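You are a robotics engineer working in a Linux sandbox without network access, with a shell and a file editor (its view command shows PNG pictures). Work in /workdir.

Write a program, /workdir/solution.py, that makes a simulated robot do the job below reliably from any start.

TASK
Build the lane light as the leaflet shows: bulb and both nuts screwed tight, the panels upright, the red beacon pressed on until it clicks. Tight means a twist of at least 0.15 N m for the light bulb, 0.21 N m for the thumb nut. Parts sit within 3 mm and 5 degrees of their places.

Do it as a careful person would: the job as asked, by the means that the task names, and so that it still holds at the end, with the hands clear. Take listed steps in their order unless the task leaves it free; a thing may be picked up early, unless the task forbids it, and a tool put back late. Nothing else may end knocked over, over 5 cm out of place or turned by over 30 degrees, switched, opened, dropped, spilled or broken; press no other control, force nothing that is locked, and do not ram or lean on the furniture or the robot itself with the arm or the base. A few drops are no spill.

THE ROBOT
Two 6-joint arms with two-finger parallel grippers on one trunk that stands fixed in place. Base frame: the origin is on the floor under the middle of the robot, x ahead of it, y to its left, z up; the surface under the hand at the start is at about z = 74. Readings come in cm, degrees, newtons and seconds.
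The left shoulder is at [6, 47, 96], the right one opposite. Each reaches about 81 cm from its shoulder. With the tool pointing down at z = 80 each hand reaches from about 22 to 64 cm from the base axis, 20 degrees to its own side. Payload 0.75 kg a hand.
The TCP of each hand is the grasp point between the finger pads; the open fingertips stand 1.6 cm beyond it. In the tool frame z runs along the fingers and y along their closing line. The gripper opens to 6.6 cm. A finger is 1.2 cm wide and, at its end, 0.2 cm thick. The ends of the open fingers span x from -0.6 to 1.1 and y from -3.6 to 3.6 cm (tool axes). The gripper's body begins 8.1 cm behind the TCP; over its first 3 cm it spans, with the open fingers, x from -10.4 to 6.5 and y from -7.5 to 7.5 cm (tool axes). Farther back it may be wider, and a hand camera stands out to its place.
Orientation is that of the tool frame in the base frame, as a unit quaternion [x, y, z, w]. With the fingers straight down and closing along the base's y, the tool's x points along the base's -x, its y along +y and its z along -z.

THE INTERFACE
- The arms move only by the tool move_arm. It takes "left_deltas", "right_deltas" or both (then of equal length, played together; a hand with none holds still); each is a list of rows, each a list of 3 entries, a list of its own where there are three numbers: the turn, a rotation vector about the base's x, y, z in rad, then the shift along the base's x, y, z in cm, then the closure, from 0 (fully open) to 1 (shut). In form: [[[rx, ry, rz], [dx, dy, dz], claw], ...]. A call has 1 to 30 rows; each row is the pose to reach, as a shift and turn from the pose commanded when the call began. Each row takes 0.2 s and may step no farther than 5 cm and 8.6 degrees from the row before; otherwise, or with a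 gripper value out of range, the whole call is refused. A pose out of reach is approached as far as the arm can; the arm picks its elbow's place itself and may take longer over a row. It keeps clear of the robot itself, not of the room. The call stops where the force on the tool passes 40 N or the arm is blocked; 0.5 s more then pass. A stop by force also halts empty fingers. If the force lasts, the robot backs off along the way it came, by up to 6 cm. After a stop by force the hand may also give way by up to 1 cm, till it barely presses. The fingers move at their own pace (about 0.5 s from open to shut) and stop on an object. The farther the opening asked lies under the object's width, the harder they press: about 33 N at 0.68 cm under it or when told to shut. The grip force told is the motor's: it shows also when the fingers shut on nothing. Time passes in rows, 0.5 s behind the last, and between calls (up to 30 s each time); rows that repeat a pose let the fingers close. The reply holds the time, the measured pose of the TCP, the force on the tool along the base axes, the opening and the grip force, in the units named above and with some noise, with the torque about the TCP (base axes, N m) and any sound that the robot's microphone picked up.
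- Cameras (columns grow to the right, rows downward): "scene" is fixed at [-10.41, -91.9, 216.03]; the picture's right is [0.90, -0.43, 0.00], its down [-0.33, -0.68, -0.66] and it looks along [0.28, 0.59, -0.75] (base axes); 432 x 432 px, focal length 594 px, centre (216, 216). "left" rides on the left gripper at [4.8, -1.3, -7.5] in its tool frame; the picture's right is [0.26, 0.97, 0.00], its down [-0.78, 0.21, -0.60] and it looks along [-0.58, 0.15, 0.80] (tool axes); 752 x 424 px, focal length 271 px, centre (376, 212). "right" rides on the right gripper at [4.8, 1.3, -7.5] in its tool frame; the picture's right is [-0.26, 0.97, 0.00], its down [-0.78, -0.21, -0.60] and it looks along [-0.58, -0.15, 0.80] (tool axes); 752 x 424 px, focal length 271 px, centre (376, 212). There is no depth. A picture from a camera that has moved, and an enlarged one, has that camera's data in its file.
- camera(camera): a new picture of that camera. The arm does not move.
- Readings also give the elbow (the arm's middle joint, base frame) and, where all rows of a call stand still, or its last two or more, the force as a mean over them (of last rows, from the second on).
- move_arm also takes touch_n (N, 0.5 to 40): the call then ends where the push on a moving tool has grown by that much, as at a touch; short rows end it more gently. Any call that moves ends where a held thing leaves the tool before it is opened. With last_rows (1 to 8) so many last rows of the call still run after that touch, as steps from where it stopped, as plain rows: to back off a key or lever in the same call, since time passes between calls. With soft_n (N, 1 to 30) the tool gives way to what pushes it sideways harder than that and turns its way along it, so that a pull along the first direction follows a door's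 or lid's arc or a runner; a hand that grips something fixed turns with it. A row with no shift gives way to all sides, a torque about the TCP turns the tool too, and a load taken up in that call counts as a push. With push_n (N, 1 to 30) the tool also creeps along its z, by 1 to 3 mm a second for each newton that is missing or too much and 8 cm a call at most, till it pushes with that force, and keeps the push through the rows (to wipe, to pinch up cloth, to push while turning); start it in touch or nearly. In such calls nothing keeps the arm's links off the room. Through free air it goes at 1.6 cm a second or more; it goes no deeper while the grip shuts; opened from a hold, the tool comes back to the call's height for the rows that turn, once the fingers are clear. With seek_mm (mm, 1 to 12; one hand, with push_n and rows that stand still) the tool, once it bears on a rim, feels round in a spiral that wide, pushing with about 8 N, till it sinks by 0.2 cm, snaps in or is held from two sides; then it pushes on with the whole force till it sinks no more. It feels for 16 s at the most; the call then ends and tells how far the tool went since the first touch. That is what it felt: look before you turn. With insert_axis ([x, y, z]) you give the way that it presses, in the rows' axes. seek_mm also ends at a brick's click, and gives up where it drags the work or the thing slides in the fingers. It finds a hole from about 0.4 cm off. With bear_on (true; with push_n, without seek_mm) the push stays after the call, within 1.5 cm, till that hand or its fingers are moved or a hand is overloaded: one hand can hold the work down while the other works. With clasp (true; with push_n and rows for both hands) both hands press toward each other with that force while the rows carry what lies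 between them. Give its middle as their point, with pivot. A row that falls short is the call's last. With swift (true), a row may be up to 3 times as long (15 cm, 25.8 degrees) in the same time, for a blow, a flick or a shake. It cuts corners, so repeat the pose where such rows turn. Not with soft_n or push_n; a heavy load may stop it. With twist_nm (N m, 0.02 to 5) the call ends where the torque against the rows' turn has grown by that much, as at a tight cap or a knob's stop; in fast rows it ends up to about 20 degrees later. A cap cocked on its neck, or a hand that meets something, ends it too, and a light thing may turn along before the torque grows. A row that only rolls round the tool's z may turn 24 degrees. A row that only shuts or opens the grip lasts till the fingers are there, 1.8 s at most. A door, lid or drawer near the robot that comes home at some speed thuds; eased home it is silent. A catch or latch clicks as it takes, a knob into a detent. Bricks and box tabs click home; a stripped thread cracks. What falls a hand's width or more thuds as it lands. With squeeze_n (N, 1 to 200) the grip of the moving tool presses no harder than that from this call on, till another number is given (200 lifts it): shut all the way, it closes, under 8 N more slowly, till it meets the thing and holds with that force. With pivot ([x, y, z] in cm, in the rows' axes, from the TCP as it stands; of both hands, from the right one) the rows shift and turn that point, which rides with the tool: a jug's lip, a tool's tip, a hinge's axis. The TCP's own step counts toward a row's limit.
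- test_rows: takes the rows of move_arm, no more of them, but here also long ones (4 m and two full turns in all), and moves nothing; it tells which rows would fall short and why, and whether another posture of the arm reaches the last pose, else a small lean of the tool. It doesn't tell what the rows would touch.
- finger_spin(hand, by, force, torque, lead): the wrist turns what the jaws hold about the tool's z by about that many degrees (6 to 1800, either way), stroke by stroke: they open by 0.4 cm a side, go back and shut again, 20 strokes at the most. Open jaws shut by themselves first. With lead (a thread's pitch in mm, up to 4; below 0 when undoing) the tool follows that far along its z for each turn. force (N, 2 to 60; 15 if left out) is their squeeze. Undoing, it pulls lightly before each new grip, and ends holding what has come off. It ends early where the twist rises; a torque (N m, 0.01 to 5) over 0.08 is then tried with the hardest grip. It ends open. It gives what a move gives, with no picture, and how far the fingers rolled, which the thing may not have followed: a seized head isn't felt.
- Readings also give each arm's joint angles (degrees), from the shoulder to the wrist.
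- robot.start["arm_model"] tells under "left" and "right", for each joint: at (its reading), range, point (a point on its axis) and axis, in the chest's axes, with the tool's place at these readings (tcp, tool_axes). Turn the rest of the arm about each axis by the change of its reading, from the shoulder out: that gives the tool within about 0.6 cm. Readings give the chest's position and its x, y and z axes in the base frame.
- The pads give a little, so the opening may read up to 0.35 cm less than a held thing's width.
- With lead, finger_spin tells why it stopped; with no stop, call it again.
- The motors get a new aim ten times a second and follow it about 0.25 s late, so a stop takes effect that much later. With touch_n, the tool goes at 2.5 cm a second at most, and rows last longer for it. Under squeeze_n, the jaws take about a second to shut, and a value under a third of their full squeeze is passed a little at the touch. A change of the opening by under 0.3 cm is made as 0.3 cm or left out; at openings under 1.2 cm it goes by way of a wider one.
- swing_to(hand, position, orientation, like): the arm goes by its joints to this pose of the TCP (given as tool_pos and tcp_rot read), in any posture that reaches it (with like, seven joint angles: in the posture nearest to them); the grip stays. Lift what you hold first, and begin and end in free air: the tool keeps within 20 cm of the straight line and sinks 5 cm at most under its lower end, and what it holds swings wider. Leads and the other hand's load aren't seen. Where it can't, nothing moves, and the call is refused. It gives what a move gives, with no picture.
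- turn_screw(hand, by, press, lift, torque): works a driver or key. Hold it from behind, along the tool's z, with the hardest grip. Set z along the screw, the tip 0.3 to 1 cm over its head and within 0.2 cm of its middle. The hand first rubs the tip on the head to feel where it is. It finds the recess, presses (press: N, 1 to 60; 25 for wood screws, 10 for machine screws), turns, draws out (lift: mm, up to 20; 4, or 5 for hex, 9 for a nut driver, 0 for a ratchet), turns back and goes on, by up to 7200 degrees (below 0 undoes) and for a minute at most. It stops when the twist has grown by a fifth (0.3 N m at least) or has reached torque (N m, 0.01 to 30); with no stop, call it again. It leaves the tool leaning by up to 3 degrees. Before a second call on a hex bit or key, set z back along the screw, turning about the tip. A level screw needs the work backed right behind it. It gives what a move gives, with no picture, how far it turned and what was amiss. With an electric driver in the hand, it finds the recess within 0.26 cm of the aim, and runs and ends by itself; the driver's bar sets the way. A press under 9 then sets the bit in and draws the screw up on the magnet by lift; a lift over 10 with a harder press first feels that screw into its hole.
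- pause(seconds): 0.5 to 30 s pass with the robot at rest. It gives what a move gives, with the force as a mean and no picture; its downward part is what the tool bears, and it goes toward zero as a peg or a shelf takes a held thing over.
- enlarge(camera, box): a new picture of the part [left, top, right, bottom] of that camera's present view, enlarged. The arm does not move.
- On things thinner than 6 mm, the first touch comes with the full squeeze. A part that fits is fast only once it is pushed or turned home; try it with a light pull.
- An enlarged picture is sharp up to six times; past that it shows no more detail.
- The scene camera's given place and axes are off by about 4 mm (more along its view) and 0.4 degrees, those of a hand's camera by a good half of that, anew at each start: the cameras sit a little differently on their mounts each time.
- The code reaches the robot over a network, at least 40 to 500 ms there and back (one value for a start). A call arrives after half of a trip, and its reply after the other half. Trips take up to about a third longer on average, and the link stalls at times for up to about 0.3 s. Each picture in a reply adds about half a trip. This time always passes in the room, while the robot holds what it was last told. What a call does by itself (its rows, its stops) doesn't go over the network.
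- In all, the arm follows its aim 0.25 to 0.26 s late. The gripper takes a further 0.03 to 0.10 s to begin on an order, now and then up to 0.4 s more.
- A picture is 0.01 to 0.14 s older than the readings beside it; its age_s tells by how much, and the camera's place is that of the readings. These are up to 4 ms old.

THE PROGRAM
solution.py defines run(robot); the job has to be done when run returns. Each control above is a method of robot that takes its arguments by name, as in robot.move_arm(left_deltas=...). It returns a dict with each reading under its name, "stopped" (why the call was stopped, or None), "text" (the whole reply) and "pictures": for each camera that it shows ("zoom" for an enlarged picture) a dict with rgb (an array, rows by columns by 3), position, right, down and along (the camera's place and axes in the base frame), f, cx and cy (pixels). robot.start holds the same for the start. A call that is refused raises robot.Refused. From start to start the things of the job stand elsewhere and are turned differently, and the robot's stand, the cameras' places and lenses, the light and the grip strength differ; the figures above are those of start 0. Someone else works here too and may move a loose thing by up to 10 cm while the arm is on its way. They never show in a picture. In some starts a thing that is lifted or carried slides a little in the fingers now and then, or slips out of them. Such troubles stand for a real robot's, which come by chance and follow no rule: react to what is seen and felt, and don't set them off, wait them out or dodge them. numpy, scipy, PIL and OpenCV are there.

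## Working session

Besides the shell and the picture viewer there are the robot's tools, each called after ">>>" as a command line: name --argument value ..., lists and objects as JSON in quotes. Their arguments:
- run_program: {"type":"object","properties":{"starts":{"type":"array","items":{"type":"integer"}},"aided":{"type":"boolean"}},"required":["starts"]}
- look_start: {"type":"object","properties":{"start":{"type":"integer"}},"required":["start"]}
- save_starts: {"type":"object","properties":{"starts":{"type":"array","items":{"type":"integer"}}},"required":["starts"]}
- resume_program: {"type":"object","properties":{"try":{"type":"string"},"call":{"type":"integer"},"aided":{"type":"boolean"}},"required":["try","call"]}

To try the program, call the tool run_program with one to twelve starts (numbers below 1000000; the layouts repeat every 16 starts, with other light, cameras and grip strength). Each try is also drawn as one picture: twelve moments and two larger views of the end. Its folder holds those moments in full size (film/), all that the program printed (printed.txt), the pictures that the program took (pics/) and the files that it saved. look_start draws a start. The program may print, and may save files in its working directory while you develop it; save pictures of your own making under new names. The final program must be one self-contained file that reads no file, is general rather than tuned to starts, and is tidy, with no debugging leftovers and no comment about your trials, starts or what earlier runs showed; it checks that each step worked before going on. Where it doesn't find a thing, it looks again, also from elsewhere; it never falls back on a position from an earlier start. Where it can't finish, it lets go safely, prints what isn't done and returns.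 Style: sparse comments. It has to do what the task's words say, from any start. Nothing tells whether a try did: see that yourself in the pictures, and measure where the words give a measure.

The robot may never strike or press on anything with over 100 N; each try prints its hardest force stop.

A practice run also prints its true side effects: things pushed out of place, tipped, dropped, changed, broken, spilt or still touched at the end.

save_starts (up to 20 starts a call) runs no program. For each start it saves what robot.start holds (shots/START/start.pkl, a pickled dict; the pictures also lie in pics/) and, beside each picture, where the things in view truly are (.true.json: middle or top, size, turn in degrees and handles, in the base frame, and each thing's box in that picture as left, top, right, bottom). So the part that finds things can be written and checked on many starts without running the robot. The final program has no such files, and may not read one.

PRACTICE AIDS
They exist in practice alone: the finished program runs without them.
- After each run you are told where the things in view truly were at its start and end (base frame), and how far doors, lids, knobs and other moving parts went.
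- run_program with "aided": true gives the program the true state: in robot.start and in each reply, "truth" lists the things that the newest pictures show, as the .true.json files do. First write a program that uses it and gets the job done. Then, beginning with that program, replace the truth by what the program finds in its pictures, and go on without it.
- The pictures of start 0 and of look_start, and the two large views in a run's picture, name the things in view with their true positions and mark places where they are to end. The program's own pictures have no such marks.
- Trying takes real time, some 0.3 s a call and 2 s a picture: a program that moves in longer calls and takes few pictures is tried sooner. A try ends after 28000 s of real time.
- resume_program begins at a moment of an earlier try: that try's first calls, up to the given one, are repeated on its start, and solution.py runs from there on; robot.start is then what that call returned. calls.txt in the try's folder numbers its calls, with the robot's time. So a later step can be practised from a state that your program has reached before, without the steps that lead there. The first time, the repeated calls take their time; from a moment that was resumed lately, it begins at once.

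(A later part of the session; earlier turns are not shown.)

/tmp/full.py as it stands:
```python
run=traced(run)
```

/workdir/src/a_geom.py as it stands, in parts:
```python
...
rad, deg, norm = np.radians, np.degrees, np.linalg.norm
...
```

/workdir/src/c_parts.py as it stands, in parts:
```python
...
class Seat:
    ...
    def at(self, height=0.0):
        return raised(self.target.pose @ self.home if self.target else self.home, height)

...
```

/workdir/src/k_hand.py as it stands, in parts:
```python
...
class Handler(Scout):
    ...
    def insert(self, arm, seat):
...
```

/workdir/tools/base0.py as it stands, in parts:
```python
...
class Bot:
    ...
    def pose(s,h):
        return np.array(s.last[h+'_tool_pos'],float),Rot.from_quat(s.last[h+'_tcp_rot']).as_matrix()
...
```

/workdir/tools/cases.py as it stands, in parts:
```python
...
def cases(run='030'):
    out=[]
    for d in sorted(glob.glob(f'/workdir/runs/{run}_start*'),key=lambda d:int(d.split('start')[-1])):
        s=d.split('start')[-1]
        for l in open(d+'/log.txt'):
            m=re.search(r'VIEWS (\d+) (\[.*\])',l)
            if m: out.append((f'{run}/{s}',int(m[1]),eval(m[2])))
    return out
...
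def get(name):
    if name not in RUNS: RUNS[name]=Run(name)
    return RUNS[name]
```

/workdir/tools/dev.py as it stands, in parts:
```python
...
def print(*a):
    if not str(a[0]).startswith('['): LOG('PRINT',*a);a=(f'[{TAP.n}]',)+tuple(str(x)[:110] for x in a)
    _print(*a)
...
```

```bash
cd /workdir && cat src/l_rescue.py src/m_job.py
```

```text
from k_hand import *


# ---------------------------------------------------------------- fallen parts

class View:
    """Where a picture shows a panel's colour that the known things do not account for."""

    def __init__(self, picture, camera, kind, others, table_edge):
        self.picture, self.camera, self.kind = picture, camera, kind
        size = picture.size // 4
        rays = picture.ray(4 * np.stack(np.meshgrid(*map(np.arange, size)), -1).reshape(-1, 2) + 2)
        depth, paint, owner = cast(others, rays)
        ahead, _, rise = camera[:3, :3] @ rays.T
        expected = (paint == kind.tint) | (camera[0, 3] + ahead * (TABLE - camera[2, 3]) / np.minimum(rise, -0.01) < table_edge)
        for n, (shape, T) in enumerate(others):
            if shape is NUMBER.shape is kind.shape:
                ink = apply(T, kind.face[kind.inked] * self.mirror(T))
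                expected[owner == n] = norm((rays * depth[:, None])[owner == n, None] - ink, axis=2).min(1) < 1.2
            elif shape in (LEAFLET.shape, LAMP.shape) and kind.tint == BLUE:
                expected[owner == n] = True
        full = lambda a: cv2.resize(a.reshape(size[::-1]).astype(np.float32), picture.size.tolist(), interpolation=cv2.INTER_NEAREST)
        self.depth, self.expected = full(depth), cv2.dilate(full(expected), np.ones((5, 5)))
        self.tone = np.clip((hues(picture.rgb)[..., HUES[kind.tint]] - 0.04) / 0.2, 0, 1)
        self.new = (self.tone > 0.6) & (self.expected == 0)
        self.gap = cv2.distanceTransform(np.uint8(~self.new), cv2.DIST_L2, 3)

    @staticmethod
    def mirror(T):
        """Takes the print over to the face that the camera sees."""
        return np.where([True, True, False], np.sign((T[..., :3, 1] * T[..., :3, 3]).sum(-1))[..., None, None], 1)

    def score(self, poses, slack):
        """How much better the picture is explained with the panel at each pose, give or take `slack` cm."""
        kind, T = self.kind, inv(self.camera) @ poses
        P = (kind.face * self.mirror(T)) @ T[:, :3, :3].transpose(0, 2, 1) + T[:, None, :3, 3]
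        uv, far = self.picture.pixel(P), norm(P, axis=2)
        at = tuple(np.clip(uv, 0, self.picture.size - 1).astype(int).transpose(2, 0, 1)[::-1])
        seen, tone = self.picture.within(uv) & (far < self.depth[at] + 0.3), self.tone[at]
        near = np.maximum(tone, 1 - self.gap[at] * far / (self.picture.f * slack))
        gain = np.where(kind.inked != (kind.tint == kind.paint), np.where(self.expected[at], 0.6 * tone - 0.5, 2 * near - 1),
                        np.where(kind.inked, 0.3 - 0.5 * tone, -3 * tone) / (1 + 3 * slack))
        return (gain * seen).mean(1) * np.clip(np.abs((unit(P.mean(1)) * T[:, :3, 1]).sum(1)) - 0.1, 0, 0.6)


def hunt(views, last):
    """The pose of a panel that explains these views best."""
    rng, shape, n = np.random.default_rng(len(views)), views[0].kind.shape, 1500
    poses = [[last @ pose(shape.middle)]]
    for view in (view for view in views if view.new.any()):
        rays = view.picture.ray(rng.choice(np.argwhere(view.new)[:, ::-1], n)) @ view.camera[:3, :3].T
        T, angles = np.tile(pose(), (n, 1, 1)), rng.normal(0, [0.2, 1, 0.2], (n, 3)) * rng.choice([1, 9], (n, 1))
        T[:, :3, 3] = view.camera[:3, 3] + rays * ((TABLE + rng.uniform(0, 9, n) - view.camera[2, 3]) / rays[:, 2])[:, None]
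        T[:, :3, :3] = last[:3, :3] @ Rotation.from_euler("ZXY", angles).as_matrix()
        poses.append(T)

    def score(middles, slack):
        poses = middles.reshape(-1, 4, 4) @ pose(-shape.middle)
        lowest = (poses[:, 2, :3] @ shape.corners.T + poses[:, 2, 3:]).min(1) - TABLE
        likely = 0.015 * poses[:, 2, 2] - 0.1 * np.maximum(-0.2 - lowest, 0) - 0.05 * np.clip(lowest - PLATE, 0, 3)
        return (sum(view.score(poses, slack) for view in views) + likely).reshape(middles.shape[:-2])

    poses = np.vstack(poses)
    poses = poses[np.argsort(-score(poses, 2.5))]
    for slack in np.geomspace(2.5, 0.1, 40):
        brood = np.repeat(poses[:int(10 + 40 * slack), None], 12, axis=1)
        steps = rng.normal(0, 0.35 * slack + 0.04, (len(brood), 12, 6)) * np.linspace(0, 1, 12)[:, None]
        turns = Rotation.from_rotvec(0.3 * steps[..., 3:].reshape(-1, 3)).as_matrix().reshape(-1, 12, 3, 3)
        brood[..., :3, 3] += steps[..., :3]
        brood[..., :3, :3] = turns @ brood[..., :3, :3]
        brood[:, -1] = brood[:, 0] @ pose(R=rot_y(90 * rng.integers(1, 4)))
        scores = score(brood, slack)
        poses = brood[np.arange(len(brood)), scores.argmax(1)][np.argsort(-scores.max(1))]
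    return poses[0] @ pose(-shape.middle)


@functools.lru_cache(None)
def any_grasps(kind):
    """Tool poses in the part's frame from all sides: with open fingers, with the part gripped straight, and what each costs."""
    if kind not in PANELS:
        options = list(itertools.product(range(-180, 180, 5), range(0, 360, 15), (0, 0.35)))
        holds = np.array([grasp(kind, tilt, turn) @ pose(-UP * short) for tilt, turn, short in options])
        return holds, holds, np.array([3 * (abs(tilt) > kind.steepest + 4) + 2 * short for tilt, _, short in options])
    options, half = [], kind.shape.halves[0, [0, 2]]
    for edge, offset, tilt, turn, roll in itertools.product(range(4), np.linspace(-1, 1, 7), range(-60, 61, 15), (0, 180), range(-48, 49, 12)):
        at = pose(kind.shape.middle, rot_y(90 * edge)) @ pose((offset * (half[edge % 2] - 1.1), 0, half[1 - edge % 2] - 1.3))
        hold = pose(-UP * kind.grip) @ grasp(kind, tilt, turn) @ pose(-UP * abs(roll) / 80)
        options.append((at @ pose(R=rot_x(roll)) @ hold, at @ hold, 3 * (edge > 0) + (roll / 28) ** 2 + (tilt / 60) ** 2 + offset ** 2 / 2))
    return tuple(np.array(column) for column in zip(*options))


class Rescuer(Handler):
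    def vantage(self, point, normal, views):
        """An arm and a tool pose that show a face at this point from a new side."""
        options = []
        for arm, bearing, rise, far in itertools.product(self.arms, range(0, 360, 20), (40, 52, 64, 76, 88), (28, 35)):
            ray = rot_z(bearing) @ rot_y(-rise)[:, 0]
            tool = facing(arm, point + far * ray, point, 19)
            novelty = min(norm(ray - unit(view.camera[:3, 3] - point)) for view in views)
            options.append((2 * min(novelty, 0.6) + 0.6 * abs(ray @ normal) + 0.7 * ray[2] + far / 100, arm, tool))
        for _, arm, tool in sorted(options, key=lambda option: -option[0]):
            q, room = arm.chain.solve(tool)
            if room > 8 and tool[0, 3] > 16 and clearance(solids(arm.bodies(q, JAWS)), self.obstacles(arm, (), False)) > 3.5:
                return arm, tool
        raise Trouble("no hand can look there")

    def trace(self, thing):
        """Finds a panel that may lie or lean in any way, looking from one side after another."""
        kind, T, views = thing.kind, thing.pose, [None]
        point = last = np.r_[apply(T, kind.shape.middle)[:2], TABLE + 4]

        def view(eye, *box):
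            picture = self.shoot(eye, *box) or self.shoot(eye)
            self.measure(eye, picture, self.lamp)
            return View(picture, eye.pose, kind, self.blockers(eye, thing), self.lamp.pose[0, 3] - APRON)

        for turn in range(7):
            views[0] = view(self.scene, point[None], 28 + 30 * (turn % 2))
            arm, tool = self.vantage(point, T[:3, 1], views)
            self.engage(arm)
            arm.claw = 0.0
            self.travel(arm, tool)
            views.append(view(arm.eye))
            before, T = T, hunt(views, T)
            about_middle = lever(-T[:3, :3] @ kind.shape.middle)
            thing.put(None, T, about_middle @ spread(0.4, 5) @ about_middle.T)
            fits = [self.look(eye, [thing], self.outline(thing), 2)[0] for eye in (arm.eye, self.scene)]
            seen = sum(found.count - 0.7 * found.shown for found in fits) > 5
            if seen and fits[0].good and norm(apply(T, kind.shape.corners) - apply(before, kind.shape.corners), axis=1).max() < 4:
                thing.known = True
                return
            T, point = thing.pose, apply(T, kind.shape.middle) if seen or turn % 2 else last
        raise Trouble(f"did not find the {kind.name}")

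    def salvage(self, thing, seat, T):
        """The best way to get hold of a part at T from whichever side it offers."""
        best, (holds, gripped, prices) = Carry(None), any_grasps(thing.kind)
        tools = T @ holds
        tips = np.array([(x, y * (0.5 * opening(thing.kind) + 0.3), TIP[2], 1) for x in (-0.15, 0.9) for y in (-1, 1)])
        body = (tools[:, 2, :3] @ HAND.middles.T - np.abs(tools[:, 2, :3]) @ HAND.halves.T).min(1) + tools[:, 2, 3]
        above = np.nonzero(((tools[:, 2] @ tips.T).min(1) > TABLE + 0.2) & (body > TABLE + 0.5))[0]
        for arm in self.arms if len(above) else ():
            site = Site(self, arm, thing, seat, holds=gripped[above])
            room = np.min([arm.chain.solve(way)[1] for way in (tools[above], tools[above] @ pose(-4 * UP), pose(5 * UP) @ tools[above])], axis=0)
            costs = prices[above] + np.where(room > 2, 4 / np.maximum(room, 1), np.inf) + np.minimum(site.bounds, 4)
            costs += sum(3 * (norm(tools[above] - failed, axis=(1, 2)) < 1.5) for failed in arm.failures)
            for cost, g in sorted(zip(costs, above)):
                if cost + 0.6 >= best.cost:
                    break
                for back in 0, 2, 4:
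                    if cost < best.cost:
                        cost += crowding(arm, tools[g] @ pose(-back * UP), opening(thing.kind), site.obstacles, 0.45) / (1 + back)
                if cost < best.cost:
                    best = Carry(arm, cost, holds[g], head_on=True)
        return best

    def pass_over(self, thing, chain):
        """Brings a held part to the other hand, which takes it."""
        self.travel(chain[0].arm, chain[0].meeting @ chain[0].grasp)
        self.pick(thing, chain[1])

    def regrip(self, giver, seat):
        """Passes a badly held part to the other hand, so that this can fit it, lay it down or pass it back."""
        thing, taker = giver.held, self.other(giver)
        kind, held, (holds, gripped, prices) = thing.kind, inv(thing.T), any_grasps(thing.kind)
        straight = (holds == gripped).all((1, 2))
        site = Site(self, taker, thing, seat, holds=holds[straight])
        wanted = [turn @ hold for _, hold in Site(self, giver, thing, seat).usable()[:15] for turn in site.turns[:2]]
        for g in np.argsort(prices[straight] + np.minimum(site.bounds, 7)):
            hold = site.grasps[g]
            if apart(kind, held, hold) and (kind not in PANELS or site.best(g)[1] is not None and prices[straight][g] < 3
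                                            or any(apart(kind, hold, later) for later in wanted)):
                meeting = self.meeting(giver, held, hold)
                if meeting is not None:
                    self.engage(giver)
                    return self.pass_over(thing, [Carry(giver, 0, held, meeting=meeting), Carry(taker, 0, hold, head_on=True)])
        raise Trouble(f"the other hand cannot take the {kind.name}")
from l_rescue import *


# ---------------------------------------------------------------- the job

class Job(Rescuer):
    def __init__(self, robot):
        super().__init__(robot)
        lamp, snug = self.lamp, lambda lean, yaw: within(0.08, 0.3, lean, yaw)
        self.seats = {
            BULB: [Seat(lamp, pose(UP * (0.4 + GLOBE)), SOCKET_TOP - 0.4, 0.9, [-UP * GLOBE], within(0.1, 0.3, 1, 9))],
            SIDE: [slot(SIDE, lamp, flat(0, y, 0, 0), POST_TOP) for y in (-8.33, 8.33)],
            NUMBER: [slot(NUMBER, lamp, flat(x, 0, 90, 0), POST_TOP) for x in (5.33, -5.33)],
            ROOF: [Seat(lamp, pose(UP * POST_TOP), STUD_TOP - POST_TOP, 0, [(*xy, 0) for xy in STUDS], snug(0.7, 0.45))],
            NUT: [Seat(lamp, pose((*xy, ROOF_TOP)), STUD_TOP - ROOF_TOP, 0.6, tolerance=snug(1.5, 9)) for xy in STUDS],
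            BEACON: [Seat(self.roof, pose(UP * (ROOF_TOP - POST_TOP)), KNOB_TOP - ROOF_TOP, 0.2, tolerance=snug(1.2, 9))]}

    def berths(self, thing):
        """The free seats in which a part can stand, on the lamp or elsewhere."""
        seats = self.seats.get(thing.kind, []) + [self.cup] * (thing is self.bulb)
        seats += [slot(thing.kind, self.rack, T, 1.5) for T in SLOTS if thing.kind in PANELS]
        alike = self.panels if thing in self.panels else self.nuts
        return [seat for seat in seats if not any(t.known and t is not thing and seat.holds(t) for t in alike)]

    def refresh(self):
        """Finds again the loose things that are no longer seen in their places."""
        picture = self.shoot(self.scene)
        for thing in self.holder, self.roof, self.beacon, *self.nuts:
            if thing.known and not thing.parent:
                last = thing.pose
                if coated(picture, thing.kind, relative(self.scene, thing)[0], self.blockers(self.scene, thing)) < 0.15:
                    if not self.find(self.scene, picture, thing, last[:3, 3]):
                        thing.lay(last)

    def relocate(self, thing):
        """Finds a lost part: in a seat under where it last was, or on the table."""
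        last = thing.pose
        for arm in self.arms:
            self.park(arm)
        for seat in self.berths(thing):
            if norm((seat.at() - last)[:2, 3]) < 3:
                arm = min(self.arms, key=lambda arm: norm(arm.chain.shoulder - last[:3, 3]))
                thing.put(seat.target, raised(seat.home, seat.rest), spread([0.2, 0.2, 0.3 * seat.mouth], 2))
                if sum(self.look(eye, [*self.marks(seat), thing], self.outline(thing), 4)[-1].share > 0.75
                       for eye in (arm.eye, self.other(arm).eye, self.scene)) > 1:
                    thing.known = True
                    return
        self.search([thing], last[:3, 3])

    def deposit(self, arm, seat):
        thing = arm.held
        if not self.approach(arm, seat):
            self.put_aside(arm)
        elif seat.target:
            self.insert(arm, seat)
            self.leave(arm, seat)
            self.check(arm, thing, seat, seat.rest)
        else:
            self.lay_down(arm, seat)

    def put_aside(self, arm):
        """Frees a hand: a panel goes back into the rack, anything else onto the table."""
        thing = arm.held
        if thing.kind in PANELS:
            seats = [seat for seat in self.berths(thing) if seat.target is self.rack]
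        else:
            seats = (seat for seat, _ in self.free_spots(thing, [arm.chain.shoulder, self.lamp.pose[:3, 3]]))
        for seat in seats:
            if self.approach(arm, seat):
                return self.deposit(arm, seat)
        raise Trouble(f"there is no place for the {thing.kind.name}")

    def choose(self, kind):
        """The next part of a kind and its seat: the seat that is hardest to serve, with the part that serves it best."""
        parts = [thing for thing in self.things if thing.kind is kind and not thing.fitted]
        seats = [seat for seat in self.seats[kind] if not any(t.fitted and t.kind is kind and seat.holds(t) for t in self.things)]
        for thing in parts:
            if not thing.known:
                self.relocate(thing)
            for seat in seats:
                if seat.holds(thing) or thing.carried and self.approach(thing.parent, seat):
                    return thing, seat
            if thing.carried:
                self.put_aside(thing.parent)
        self.refresh()
        if kind in PANELS:
            seats = [min((seat, seat.early(2.5)), key=lambda s: price(self.plan(parts[0], s)[0]) + 2 * s.rest) for seat in seats]
        if len(parts) == 1:
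            return parts[0], seats[0]
        prices = np.array([[price(self.plan(thing, seat)[0]) for seat in seats] for thing in parts])
        order = min(([0, 1], [1, 0]), key=lambda order: np.minimum(prices[order, [0, 1]], 99).sum())
        hardest = np.nan_to_num(prices[order, [0, 1]], posinf=0).argmax()
        return parts[order[hardest]], seats[hardest]

    def fetch(self, thing, seat):
        """Passes a part on, over the table or from hand to hand, till a hand holds it that can fit it. Returns that arm."""
        for _ in range(9):
            if thing.carried and self.approach(thing.parent, seat):
                return thing.parent
            if thing.carried:
                self.put_aside(thing.parent)
            part, (chain, blockers) = thing, self.plan(thing, seat)
            if blockers:
                part, reserved = blockers[0], [(thing.kind.shape, chain[0].seat.at())]
                chain = min((self.plan(part, s, reserved)[0] for s in self.seats[part.kind]), key=price)
            if np.isinf(price(chain)):
                raise Trouble(f"no hand can take the {part.kind.name} to its place")
            carry = chain[0]
            self.pick(part, carry)
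            if carry.meeting is not None:
                self.travel(carry.arm, carry.meeting @ carry.grasp)
                self.pick(part, chain[1])
            elif carry.seat not in (seat, None):
                self.deposit(carry.arm, carry.seat)
        raise Trouble(f"the {thing.kind.name} did not get to its place")

    def fit_next(self, kind, thread):
        thing, seat = self.choose(kind)
        rest = seat.rest if thread else 0
        if kind is BEACON or not (thing.threaded or seat.bears(thing, rest)):
            arm = self.fetch(thing, seat)
            arm.heard = ""
            self.insert(arm, seat)
            if kind is BEACON:
                self.press(arm)
            self.leave(arm, seat)
            self.check(arm, thing, seat, rest)
            if kind is BEACON and "snap" not in arm.heard:
                raise Trouble("the beacon did not click")
        if thread:
            self.screw(thing, seat, thread)
        thing.put(seat.target, seat.home, spread([0.08, 0.08, 0.02], [0.1, 0.1, 0.4]))
        thing.fitted = True

    def recover(self):
        """Takes the working hands up and clear."""
        for arm in self.arms:
            if arm not in self.parked and arm.pose[2, 3] < TABLE + 30:
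                if arm.claw == 1 and not arm.held:
                    arm.grip(min(JAWS, arm.gap + 2))
                if arm.held:
                    arm.straight(eased(arm, raised(arm.pose, self.way_out(arm.held))))
                else:
                    self.withdraw(arm)

    def persist(self, tries, action, *arguments):
        """Whether an action worked in so many tries."""
        for attempt in range(tries):
            try:
                if attempt:
                    self.recover()
                action(*arguments)
                return True
            except (Trouble, self.robot.Refused) as trouble:
                print("setback:", trouble)
        return False

    def finish(self):
        self.recover()
        for arm in self.arms:
            if arm.held:
                self.put_aside(arm)
        for arm in self.arms:
            self.park(arm)

    def build(self):
        """Works through the leaflet. Returns the names of the parts that are not fitted."""
        bulb, nut = Thread(0.36, 18, 0.15), Thread(0.1, 200, 0.21)
        steps = [(BULB, bulb), *((kind, None) for kind in (*PANELS, ROOF)), (NUT, nut), (NUT, nut), (BEACON, None)]
        if self.persist(3, self.survey):
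            while steps and self.persist(7, self.fit_next, *steps[0]):
                steps.pop(0)
        self.persist(3, self.finish)
        return [kind.name for kind, _ in steps]


def run(robot):
    missing = Job(robot).build()
    print("Not done: " + ", ".join(missing) if missing else "The lane light is built.")
```

```bash
cd /workdir && cat tools/cases.py tools/t_drop.py tools/dev.py tools/mk.sh tools/sub.py tools/pl.py tools/pl2.py tools/rp.py; cat /tmp/a.py; ls /tmp/*.py /tmp/*.pkl
```

```text
import sys;sys.path.insert(0,'/workdir/tools')
from rp import *
import re
def cases(run='030'):
    out=[]
    for d in sorted(glob.glob(f'/workdir/runs/{run}_start*'),key=lambda d:int(d.split('start')[-1])):
        s=d.split('start')[-1]
        for l in open(d+'/log.txt'):
            m=re.search(r'VIEWS (\d+) (\[.*\])',l)
            if m: out.append((f'{run}/{s}',int(m[1]),eval(m[2])))
    return out
RUNS={}
def get(name):
    if name not in RUNS: RUNS[name]=Run(name)
    return RUNS[name]
def DROP(j,arm,rng,h,side=2.,tilt=4):
    thing=arm.held
    arm.straight(eased(arm,nudged(arm.pose,np.r_[rng.normal(0,side,2),h,rad(rng.normal(0,tilt,3))])))
    arm.held=None;thing.put(None,thing.pose,on_table(3,30));thing.known=False;arm.grip(opening(thing.kind))
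def VIEWS(j,thing,pad):
    point=np.r_[thing.pose[:2,3],TABLE+2];x,y=point[:2];arm=j.arms[int(y<0)];ns=[]
    for back,outs in ((3,10),(10,16)),((14,20),(0,-10)):
        tool=j.lookout(arm,point,[(min(x,52)-b,y+arm.side*o,z) for b in back for o in outs for z in (108,115)],22)
        if tool is None: continue
        j.engage(arm);arm.claw=0;j.travel(arm,tool)
        for eye,pts in (arm.eye,None),(j.scene,point[None]):
            p=j.shoot(eye,pts,pad);j.measure(eye,p,j.lamp);STATES[p.n]=state(j);ns.append(p.n)
    SAY('VIEWS',j.things.index(thing),ns)
def body(robot):
    j=Job(robot);j.survey();rng=np.random.default_rng(int(abs(robot.start['left_tool_pos'][0])*1000))
    for thing in j.nuts[0],j.beacon,j.nuts[1],j.panels[3-rng.integers(2)],j.panels[rng.integers(2)]:
        try:
            carry=min((j.plan(thing,s)[0] for s in j.seats[thing.kind]),key=price)[0] if thing is not j.beacon else cheapest(*[j.sites(thing,Seat(None,thing.pose))]*2)
            j.pick(thing,carry)
            if thing.kind in PANELS: DROP(j,carry.arm,rng,rng.uniform(8,11))
            else: DROP(j,carry.arm,rng,rng.uniform(3,8),.5,14)
            VIEWS(j,thing,24 if thing.kind in PANELS else 14)
        except Trouble as e: SAY(e);j.recover()
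run=traced(body)
# ---- development only: tracing, overlays, checkpoints
import pickle, time, os, sys
np.set_printoptions(precision=2, suppress=True, linewidth=200)
class Tap:
    def __init__(s, robot):
        s._r = robot; s.start = robot.start; s.Refused = robot.Refused; s.n = 0; s.log = []; s.time = 0; s.truth = {}
    def __getattr__(s, name):
        if name.startswith('_'): raise AttributeError(name)
        def call(**k):
            r = getattr(s._r, name)(**k); s.n += 1; s.time = r.get('time', s.time)
            s.log.append((s.n, name, k, {a: b for a, b in r.items() if a != 'pictures'}))
            t = r.get('text', '')
            extra = [l for l in t.split('\n') if l and not l.startswith(('left', 'right', 'time', 'chest', 'stop'))]
            if name not in ('camera', 'enlarge') and (r.get('stopped') or extra): LOG('   !!', (r.get('stopped') or '').split(';')[0].replace('stopped in ',''), extra)
            return r
        return call
TAP = None; LINES = []
def LOG(*a):
    LINES.append(f'[{TAP.n if TAP else 0}] ' + ' '.join(f'{x:.2f}' if isinstance(x, float) else str(x) for x in a))
def SAY(*a):
    LOG(*a); print(LINES[-1])
def six(d): return np.r_[d[:3], deg(d[3:])]
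def overlay(pic, shape, T, others, im=None):
    if im is None: im = np.clip(pic.rgb * 1.25, 0, 255).astype(np.uint8).copy()
    e = Edges(pic, shape, T, others)
    if len(e.points) > 3:
        e.search(T, 3); r, w, _ = e.misfit(T, 1)
        for uv, a, b in zip(e.uv, r, w):
            cv2.circle(im, tuple(((uv - .5) * 16).astype(int).tolist()), 16, (0, 255, 0) if abs(a) < 1.3 and b > .02 else (255, 0, 0), -1, cv2.LINE_AA, 4)
    return im
_shoot, _match, _measure, _find = Sight.shoot, Sight.match, Sight.measure, Sight.find
def shoot(self, eye, *a, **k):
    p = _shoot(self, eye, *a, **k)
    if p is not None: p.n = TAP.n; p.im = None; p.name = eye.name
    return p
def state(self):
    return dict(P=self.belief.P.astype(np.float32), arms=[(a.q, a.errors, a.gap, a.eye.T, a.eye.gains) for a in self.arms], scene=(self.scene.T, self.scene.gains),
                things=[(t.known, t.fitted, None if t.parent is None else self.belief.members.index(t.parent), t.T) for t in self.things])
STATES = {}
def measure(self, eye, picture, thing):
    if picture is None: return _measure(self, eye, picture, thing)
    STATES.setdefault(picture.n, state(self))
    before = relative(eye, thing)[0]; t = time.process_time()
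    f = _measure(self, eye, picture, thing)
    LOG('    see', eye.name, thing.kind.name, 'ok' if f.good else 'NO', f'{f.count}/{f.shown}', six(twice(eye.pose[:3, :3]) @ between(before, f.T)), f'{time.process_time() - t:.1f}s')
    picture.im = overlay(picture, thing.kind.shape, f.T, self.blockers(eye, thing), picture.im)
    cv2.imwrite(f'v{picture.n:04d}_{eye.name}.jpg', picture.im[..., ::-1], [1, 85])
    return f
def find(self, eye, picture, thing, *a, **k):
    STATES.setdefault(picture.n, state(self)); t = time.process_time(); n = TAP.n
    ok = _find(self, eye, picture, thing, *a, **k)
    LOG('  find', eye.name, thing.kind.name, ok, f'{TAP.n - n} pics {time.process_time() - t:.1f}s', thing.pose[:3, 3] if ok else '', yaw_of(thing.pose) if ok else '')
    return ok
Sight.shoot, Sight.measure, Sight.find = shoot, measure, find
def CHECK(j, name, **extra):
    st = state(j); st['P'] = j.belief.P
    st['more'] = [(a.command, a.claw, a.eye.mount, None if a.held is None else j.things.index(a.held), a in j.parked) for a in j.arms]
    st['bench'] = j.bench; st['extra'] = extra
    st['attrs'] = {k: v for k, v in vars(j).items() if k.startswith('m_')}
    start = {k: v for k, v in TAP.start.items() if k != 'pictures'}
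    start['pictures'] = TAP.start['pictures']; st['start'] = start; st['n'] = TAP.n
    pickle.dump(st, open(f'ck_{name}.pkl', 'wb')); SAY('CHECK', name, f't={TAP.time:.0f}')
def RESUME(robot, path):
    st = pickle.load(open('/workdir/runs/' + path, 'rb')); now = robot.start
    robot.start = st['start']; robot.n = st['n']; j = Job(robot); j.belief.P = st['P']; j.bench = st['bench']
    for a, (q, e, gap, T, g), (sl, cl, rd, held, parked) in zip(j.arms, st['arms'], st['more']):
        a.q, a.errors, a.gap, a.eye.T, a.eye.gains, a.command, a.claw, a.eye.mount = q, e, gap, T, g, sl, cl, rd; a.absorb(0)
        if np.abs(sl - q).max() > 9: a.command = a.holding(q) + sl
        a.held = None if held is None else j.things[held]
        if parked: j.parked.add(a)
    j.scene.T, j.scene.gains = st['scene']
    for t, (k, f, p, T) in zip(j.things, st['things']): t.known, t.fitted, t.parent, t.T = k, f, None if p is None else j.belief.members[p], T
    vars(j).update(st['attrs'])
    return j, st['extra']
_straight, _settle, _grip, _send = Arm.straight, Arm.settle, Arm.grip, Arm.send
def straight(self, goal, *a, **k):
    r = _straight(self, goal, *a, **k); LOG('  straight', self.name, six(between(goal, self.pose)), 'F', self.force); return r
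def settle(self, goal, point, *a, **k):
    n = TAP.n; e = lambda: six(between(goal @ pose(point), self.pose @ pose(point))); b = e()
    r = _settle(self, goal, point, *a, **k); LOG('  settle', self.name, r, TAP.n - n, b, '->', e()); return r
def grip(self, *a, **k):
    _grip(self, *a, **k); LOG('  grip', self.name, a, 'gap', self.gap, TAP.log[-1][3][self.name + '_grip_force'])
Arm.straight, Arm.settle, Arm.grip = straight, settle, grip
def SHOT(j, eye, points=None, pad=2.):
    return j.shoot(eye, points, pad)
def SHOW(c): return ' + '.join('NONE' if k.arm is None else f"{k.arm.name[0]}{deg(np.arccos(-k.grasp[2,2])):.0f}({k.cost:.1f})"+(f">{k.seat.at()[:2,3].round()}" if k is not c[-1] and k.seat else '') for k in c)
def WRAP(cls,name,show=lambda s,a,r:r):
    f=getattr(cls,name)
    def g(self,*a,**k):
        r=f(self,*a,**k);LOG(' ',name,show(self,a,r));return r
    setattr(cls,name,g)
WRAP(Handler,'watch',lambda s,a,r:f'{r:.2f} {six(between(a[1].at(),a[0].held.pose))[:3]} lean {deg(a[0].held.pose[:2,2])}')
WRAP(Handler,'sink',lambda s,a,r:f'to {a[2]:.2f} got {r:.2f} F {a[0].force}')
WRAP(Handler,'pick',lambda s,a,r:f'{a[0].kind.name} in hand {six(between(inv(a[1].grasp),a[0].T))}')
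WRAP(Scout,'travel',lambda s,a,r:f'{a[0].name} {a[0].pose[:3,3]} miss {six(between(a[1],a[0].pose))}')
WRAP(Arm,'edge',lambda s,a,r:six(between(a[0]@pose(a[1]),s.pose@pose(a[1]))))
WRAP(Arm,'shake',lambda s,a,r:a)
WRAP(Handler,'height',lambda s,a,r:f'{r:.2f} {REL(s,a[1])}')
WRAP(Planner,'plan',lambda s,a,r:f'{a[0].kind.name} {a[1].at()[:2,3]} rest {a[1].rest} {SHOW(r[0])} {len(r[1])}')
WRAP(Handler,'arc',lambda s,a,r:f'{r[0].name} tilt {lean_of(r[1]@pose(R=DOWN)):.0f} {r[2:]}')
WRAP(Handler,'check',lambda s,a,r:f'{a[1].kind.name} {REL(s,a[1],a[2].target)}')
def send(self,commands,**k):
    r=_send(self,commands,**k)
    if 'twist_nm' in k or self.claw==1 and not self.held and len(commands)<5 or len(commands)==2 and self.held: LOG('   send',self.name,len(commands),'F',self.force,'T',self.torque,'gap',self.gap,self.pose[:3,3],deg(self.pose[:2,2]))
    return r
Arm.send=send
_print=print
def print(*a):
    if not str(a[0]).startswith('['): LOG('PRINT',*a);a=(f'[{TAP.n}]',)+tuple(str(x)[:110] for x in a)
    _print(*a)
_fit_next=Job.fit_next
def fit_next(self,kind,thread):
    LOG('STEP',kind.name,f't={TAP.time:.0f}')
    try: _fit_next(self,kind,thread)
    finally: open('log.txt', 'w').write('\n'.join(LINES) + '\n')
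Job.fit_next=fit_next
def traced(body):
    def run(robot):
        global TAP
        TAP = Tap(robot); t = time.time()
        try: body(TAP)
        except Exception:
            import traceback; SAY(traceback.format_exc()[-900:])
        finally:
            LOG('end: sim', TAP.time, 'real', time.time() - t, 'cpu', time.process_time())
            open('log.txt', 'w').write('\n'.join(LINES) + '\n')
            pickle.dump((TAP.log, STATES, {k: v for k, v in robot.start.items()}), open('log.pkl', 'wb'))
    return run
def REL(j,t,target=None):
    T=inv((target or j.lamp).pose)@t.pose
    return np.r_[T[:3,3],deg(T[:2,2])]
def TXT(r): return [l for l in r["text"].split("\n") if l and not l.startswith(("left","right","time","chest","stopped"))]
#!/bin/bash
cd /workdir; python3 tools/build.py src/[a-z]_*.py tools/dev.py $1 && python3 -m py_compile solution.py
def sub(f,a,b,n=1):
    f='/workdir/src/'+[x for x in __import__('os').listdir('/workdir/src') if x.startswith(f+'_')][0] if len(f)==1 else f
    s=open(f).read();assert s.count(a)>=1,(f,a);open(f,'w').write(s.replace(a,b) if n==0 else s.replace(a,b,n))
def cut(f,a,b,new):
    """replace from the start of a up to (not including) b"""
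    f='/workdir/src/'+[x for x in __import__('os').listdir('/workdir/src') if x.startswith(f+'_')][0] if len(f)==1 else f
    s=open(f).read();i=s.index(a);k=s.index(b,i) if b else len(s);open(f,'w').write(s[:i]+new+s[k:])
import sys;sys.path.insert(0,'/workdir/tools')
from rp import *
C={0:(46,19),1:(51,14),2:(51,9),3:(46,-6),4:(46,9),5:(51,14),6:(51,14),7:(41,24),8:(41,9),9:(51,14),10:(46,14),11:(51,-1),12:(46,14),13:(41,4),14:(46,14),15:(51,19)}
LF={0:(24.5,0,0),1:(21.8,9,-5.5),2:(18.2,-11,6),3:(23.6,10,2),4:(22.4,-10,-6),5:(25.4,7,-2),6:(24.2,-10,5),7:(20,9,5),8:(23,-2,0),9:(19.4,-3,12),10:(20.6,-11,2),11:(20.6,2,-12),12:(18.8,-11,-10),13:(21.8,13,-6),14:(24.2,-10,3.5),15:(23.6,0,3.5)}
class Fake:
    def __init__(s,n): s.start=pickle.load(open(f'/workdir/shots/{n}/start.pkl','rb'))
def truth(n):
    out={}
    for f in glob.glob(f'/workdir/shots/{n}/pics/*.true.json'):
        for t in json.load(open(f))['things']: out[(t['name'],tuple(t['centre']))]=t
    return list(out.values())
def world(n):
    j=Job(Fake(n));j.lamp.lay(LAMP.resting(*C[n],0));nuts=list(j.nuts)
    for t in truth(n)+{1:[dict(name='panel rack',centre=(57.9,39.1,0),yaw=-75)],15:[dict(name='panel rack',centre=(50.1,42.2,0),yaw=-61)]}.get(n,[]):
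        x,y,_=t['centre'];nm=t['name']
        if nm=='lamp roof': j.roof.lay(ROOF.resting(x,y,t['yaw']-90))
        if nm=='light bulb': j.bulb.lay(BULB.resting(x,y,(n*67)%360))
        if nm=='thumb nut': nuts.pop().lay(NUT.resting(x,y,0))
        if nm=='red beacon': j.beacon.lay(BEACON.resting(x,y,0))
        if nm=='bulb holder': j.holder.lay(HOLDER.resting(x,y,t['yaw']))
        if nm=='panel rack':
            j.rack.lay(RACK.resting(x,y,t['yaw']))
            for part,yy in zip(j.panels,SLOTS): part.put(j.rack,yy,np.zeros((6,6)));part.known=True
    d=LF.get(n,(22,0,0));j.leaflet.lay(LEAFLET.resting(C[n][0]+d[0],C[n][1]+d[1],d[2]))
    places=np.array([t.pose[:2,3] for t in j.things[:8] if t.known]);j.bench=np.array([C[n][0]-APRON+2,places[:,1].min()-1]),places.max(0)+[2,0]
    return j
def show(c):
    return ' + '.join('NONE' if k.arm is None else f"{k.arm.name[0]}{deg(np.arccos(-k.grasp[2,2])):.0f}({k.cost:.1f})"+(f">{k.seat.at()[:2,3].round()}" if k is not c[-1] and k.seat else '') for k in c)
if __name__=='__main__':
  for n in map(int,sys.argv[1:]):
    j=world(n);L=j.lamp;out=[]
    jobs=[(j.bulb,Seat(L,pose(UP*5.95),2.05,.9)),
      (j.panels[0],Seat(L,pose((0,-8.33,0)),11)),(j.panels[1],Seat(L,pose((0,8.33,0)),11)),
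      (j.panels[2],Seat(L,flat(5.33,0,90,0),11)),(j.panels[3],Seat(L,flat(-5.33,0,90,0),11)),
      (j.roof,Seat(L,pose((0,0,POST_TOP)),1.65)),*[(k,Seat(L,pose((*xy,ROOF_TOP)),1.05,.6)) for k,xy in zip(j.nuts,STUDS)],(j.beacon,Seat(L,pose((0,0,ROOF_TOP)),1.8))]
    for t,seat in jobs:
        if not t.known: continue
        t0=time.time();c,b=j.plan(t,seat);dt=time.time()-t0;out.append(f"{t.kind.name[:4]} {show(c)}"+(f" BLOCK{len(b)}" if b else '')+(f' {dt:.0f}s' if dt>3 else ''))
        t.put(L,seat.home,np.zeros((6,6)))
    print(n,' | '.join(out),flush=True)
# offline dry run of the whole job's planning (choose + chains), with routes
import sys;sys.path.insert(0,'/workdir/tools')
from pl import *
YAW={1:18,15:206}
def dry(n,jit=0):
    j=world(n);L=j.lamp;out=[];rng=np.random.default_rng(jit)
    if n in YAW:
        j.bulb.lay(BULB.resting(*{1:(63.4,21.2),15:(63.7,9.7)}[n],YAW[n]))
    for t in j.things[:8]:
        if jit: t.T=shifted(t.T,np.r_[rng.normal(0,.4,2),0])
    j.refresh=lambda:0
    for kind in (BULB,*PANELS,ROOF,NUT,NUT,BEACON):
        if not all(t.known for t in j.things if t.kind is kind): continue
        t0=time.time();t,seat=j.choose(kind);c,b=j.plan(t,seat);s=''
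        for _ in range(6):
            if not b and c[-1].seat not in (None,seat) and c[-1].seat.target is None:
                s+=f'{show(c)}>>{c[0].seat.at()[:2,3]} ';t.lay(c[0].seat.at());c,b=j.plan(t,seat)
            if b:
                cb=min((j.plan(b[0],x,[(t.kind.shape,c[0].seat.at())])[0] for x in j.seats[b[0].kind]),key=price);s+=f'[{b[0].kind.name[:4]} {show(cb)}] '
                if np.isinf(price(cb)): break
                b[0].lay(cb[0].seat.at());c,b=j.plan(t,seat)
        dt=time.time()-t0
        out.append(f"{kind.name[:4]}{'*' if kind in PANELS and seat.rest else ''} {s}{show(c)}"+(f' {dt:.0f}s' if dt>8 else ''))
        t.put(L,seat.home,np.zeros((6,6)));t.fitted=True
    return f"{n} "+' | '.join(out)
if __name__=='__main__':
    from multiprocessing import Pool
    for s in Pool(2).starmap(dry,[(int(a),int(os.environ.get('J',0))) for a in sys.argv[1:]],1): print(s)
import sys,pickle,json,glob,os,time
sys.path.insert(0,'/workdir/src')
exec('from '+sorted(os.path.basename(f)[:-3] for f in glob.glob('/workdir/src/?_*.py'))[-1]+' import *')
np.set_printoptions(precision=2,suppress=True,linewidth=200)
def six(d): return np.r_[d[:3], deg(d[3:])]
def sheet(ims,cols,name='/tmp/m.png',sc=1):
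    h=max(i.shape[0] for i in ims);w=max(i.shape[1] for i in ims)
    M=np.zeros((h*((len(ims)+cols-1)//cols),w*cols,3),np.uint8)
    for n,i in enumerate(ims): M[n//cols*h:n//cols*h+i.shape[0],n%cols*w:n%cols*w+i.shape[1]]=i
    if sc!=1: M=cv2.resize(M,None,fx=sc,fy=sc,interpolation=cv2.INTER_AREA)
    cv2.imwrite(name,M[...,::-1])
def overlay(pic, shape, T, others=(), im=None):
    if im is None: im = np.clip(pic.rgb * 1.25, 0, 255).astype(np.uint8).copy()
    e = Edges(pic, shape, T, others)
    if len(e.points) > 3:
        e.search(T, 3); r, w, _ = e.misfit(T, 1)
        for uv, a, b in zip(e.uv, r, w):
            cv2.circle(im, tuple(((uv - .5) * 16).astype(int).tolist()), 16, (0, 255, 0) if abs(a) < 1.3 and b > .02 else (255, 0, 0), -1, cv2.LINE_AA, 4)
    return im
def wire(pic,bodies,im,col=(255,255,0)):
    for shape,T in bodies:
        for m,h in zip(shape.middles,shape.halves):
            C=np.array(list(itertools.product((-1,1),repeat=3)));P=apply(T,m+h*C)
            if P[:,2].min()<2: continue
            uv=pic.pixel(P)
            for i in range(8):
                for k in range(i):
                    if (C[i]!=C[k]).sum()==1: cv2.line(im,tuple(uv[i].astype(int).tolist()),tuple(uv[k].astype(int).tolist()),col,1,cv2.LINE_AA)
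    return im
class Run:
    def __init__(s,name):
        s.d=glob.glob('/workdir/runs/'+name.replace('/','*_start'))[-1]
        s.log,s.states,s.start=pickle.load(open(s.d+'/log.pkl','rb'))
        fs=sorted((f for f in glob.glob(s.d+'/pics/*.png') if not os.path.basename(f).startswith('000_')),key=lambda f:int(os.path.basename(f).split('_')[0]))
        ns=[l[0] for l in s.log if l[1] in('camera','enlarge')]
        assert len(fs)>=len(ns),(len(fs),len(ns))
        s.files=dict(zip(ns,fs[len(fs)-len(ns):]));s.calls={l[0]:l for l in s.log}
    def origin(s):
        class F: start=s.start if 'arm_model' in s.start and len(s.start.get('pictures',()))==3 else pickle.load(open(glob.glob(s.d+'/ck_*.pkl')[0],'rb'))['start']
        return F
    def data(s,n):
        f=s.files[n];p={k:np.array(v) for k,v in json.load(open(f[:-3]+'json')).items()};p['rgb']=cv2.imread(f)[...,::-1].copy();return p
    def at(s,n):
        j=Job(s.origin());st=s.states[max(k for k in s.states if k<=n)]
        N=len(st['P']);j.belief.P=st['P'].astype(float) if N==len(j.belief.P) else np.pad(st['P'].astype(float),(0,len(j.belief.P)-N))
        for a,(q,e,gap,T,g) in zip(j.arms,st['arms']): a.q,a.errors,a.gap,a.eye.T,a.eye.gains=q,e,gap,T,g;a.absorb(0)
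        j.scene.T,j.scene.gains=st['scene']
        for t,(k,f,p,T) in zip(j.things,st['things']): t.known,t.fitted,t.parent,t.T=k,f,None if p is None else j.belief.members[p],T
        eye={'scene':j.scene,'left':j.arms[0].eye,'right':j.arms[1].eye}[s.calls[n][2]['camera']]
        return j,eye,Picture(s.data(n),eye.gains)
import sys;sys.path.insert(0,'/workdir/tools')
from cases import *
exec(open('/tmp/hunt.py').read())
ims=[];found={}
for name,k,ns in cases():
    if k<8 or name=='030/13': continue
    R=get(name);views=[];t0=time.time()
    for n in ns:
        j,eye,p=R.at(n);th=j.things[k]
        for (nm,kk),T in found.items():
            if nm==name: j.things[kk].parent=None;j.things[kk].T=T;j.things[kk].known=True
        views.append(View(p,eye.pose,th.kind,j.blockers(eye,th)))
    t1=time.time();T=hunt(views,th.pose)
    L=lever(-T[:3,:3]@th.kind.shape.middle);j,eye,p=R.at(ns[2]);th=j.things[k];th.put(None,T,L@spread(.4,5)@L.T)
    for (nm,kk),TT in found.items():
        if nm==name: j.things[kk].parent=None;j.things[kk].T=TT;j.things[kk].known=True
    fs=[j.measure(eye,p,th),j.measure(j.scene,views[3].picture,th)];T=th.pose;print([f'{f.count}/{f.shown}' for f in fs],end=' ')
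    found[name,k]=T;c=apply(T,th.kind.shape.middle)
    tr=[t for n in ns for t in R.calls[n][3]['truth'] if t['name']==th.kind.name];tr=min(tr,key=lambda t:norm(t['centre']-c))
    print(name,k,c,'err',c-tr['centre'],'lean %.0f/%s'%(lean_of(T),tr['tilt']),'yaw %.0f'%wrap(deg(np.arctan2(T[1,0],T[0,0]))-tr['yaw'],180),np.array([v.score(T[None],.1)[0] for v in views]),'%.1f %.1f'%(t1-t0,time.time()-t1))
    v=views[2];im=np.clip(v.picture.rgb*1.2,0,255).astype(np.uint8).copy();C=inv(v.camera)@T
    wire(v.picture,[(th.kind.shape,C)],im)
    for uv in v.picture.pixel(apply(C,th.kind.face[th.kind.inked]*v.mirror(C))): cv2.circle(im,tuple(uv.astype(int).tolist()),1,(255,0,0),-1)
    im=im[:300,150:600].copy();cv2.putText(im,f'{name} {k}',(4,20),0,.7,(255,0,255),2);ims.append(im)
sheet(ims,5,sc=.8);pickle.dump(found,open('/tmp/found.pkl','wb'))
/tmp/a.py
/tmp/a1.py
/tmp/a2.py
/tmp/a3.py
/tmp/b.py
/tmp/b1.py
/tmp/b2.py
/tmp/bf.pkl
/tmp/c.py
/tmp/d.py
/tmp/e.py
/tmp/f1.py
/tmp/f2.py
/tmp/found.pkl
/tmp/full.py
/tmp/g.py
/tmp/hunt.py
/tmp/k1.py
/tmp/mounts.pkl
/tmp/o.py
/tmp/pl.py
/tmp/prints.pkl
/tmp/res7.pkl
/tmp/slips.py
/tmp/t.py
/tmp/t1.py
/tmp/t2.py
/tmp/t3.py
/tmp/t4.py
/tmp/t5.py
/tmp/t6.py
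/tmp/t7.py
/tmp/t8.py
/tmp/t9.py
/tmp/views.pkl
/tmp/x1.py
/tmp/x2.py
/tmp/x3.py
/tmp/x4.py
/tmp/x5.py
/tmp/x6.py
/tmp/x7.py
/tmp/x8.py
/tmp/x9.py
/tmp/xb.py
```

```bash
cd /workdir && cp /tmp/found.pkl /tmp/full.py tools/ && cat > /tmp/b.py <<'E'
import sys;sys.path.insert(0,'/workdir/tools')
from cases import *
for name,k,ns in cases():
    if k>=8: continue
    R=get(name);j,eye,p=R.at(ns[0]);th=j.things[k];nm={4:'red beacon'}.get(k,'thumb nut')
    tr=[t for n in ns for t in R.calls[n][3]['truth'] if t['name']==nm]
    tr=sorted({(round(norm(t['centre'][:2]-th.pose[:2,3]),1),tuple(t['centre']),t['tilt'],t['yaw']) for t in tr})
    print(name,k,'h %.1f'%(th.pose[2,3]-74),tr[:1])
E
python3 /tmp/b.py
```

```text
030/0 4 h 7.9 [(np.float64(15.6), (42.4, -10.8, 76.4), 90, -139.0)]
030/0 7 h 9.5 [(np.float64(16.3), (47.6, 6.9, 75.1), 167, -117.0)]
030/2 6 h 8.1 [(np.float64(8.0), (40.8, -19.1, 74.7), 0, -29.0)]
030/2 4 h 7.0 [(np.float64(12.0), (52.7, -24.5, 77.1), 112, 166.0)]
030/2 7 h 10.3 [(np.float64(7.5), (42.6, 7.0, 74.7), 0, -123.0)]
030/3 6 h 11.0 [(np.float64(16.5), (53.0, -56.5, 75.3), 90, 3.0)]
030/3 4 h 10.9 [(np.float64(25.4), (11.2, -33.6, 2.5), 112, 100.0)]
030/3 7 h 11.3 [(np.float64(27.9), (15.3, 7.7, 5.3), 0, 35.0)]
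030/4 6 h 9.9 [(np.float64(26.0), (3.5, -9.4, 15.3), 90, -161.0)]
030/4 4 h 7.4 [(np.float64(141.1), (-106.9, -62.7, 2.4), 90, 52.0)]
030/4 7 h 8.3 [(np.float64(25.1), (68.0, -40.5, 75.3), 90, 150.0)]
030/5 6 h 6.8 [(np.float64(19.2), (31.5, -26.5, 75.3), 90, 20.0)]
030/5 4 h 10.0 [(np.float64(39.6), (65.1, -40.0, 76.4), 90, 135.0)]
030/5 7 h 10.4 [(np.float64(6.1), (39.6, 9.4, 74.7), 0, 97.0)]
030/7 6 h 9.0 [(np.float64(10.8), (31.9, -17.2, 75.3), 90, -62.0)]
030/7 4 h 11.6 [(np.float64(20.2), (37.5, -31.9, 76.4), 90, -31.0)]
030/7 7 h 6.7 [(np.float64(1.7), (31.1, 29.5, 74.7), 180, -152.0)]
030/8 6 h 9.9 [(np.float64(2.3), (33.2, 3.2, 75.3), 90, 170.0)]
030/8 4 h 7.8 [(np.float64(9.0), (31.3, -47.2, 76.5), 180, 22.0)]
030/8 7 h 7.0 [(np.float64(8.2), (43.8, -20.2, 74.8), 7, 17.0)]
030/9 4 h 9.2 [(np.float64(23.1), (45.2, -40.8, 76.4), 90, -141.0)]
030/9 7 h 9.6 [(np.float64(8.9), (40.8, 6.8, 74.7), 180, 148.0)]
030/10 4 h 9.3 [(np.float64(13.8), (48.7, -39.3, 76.5), 180, 8.0)]
030/10 7 h 8.2 [(np.float64(11.9), (32.2, -3.1, 74.7), 180, -43.0)]
030/13 4 h 11.3 []
```

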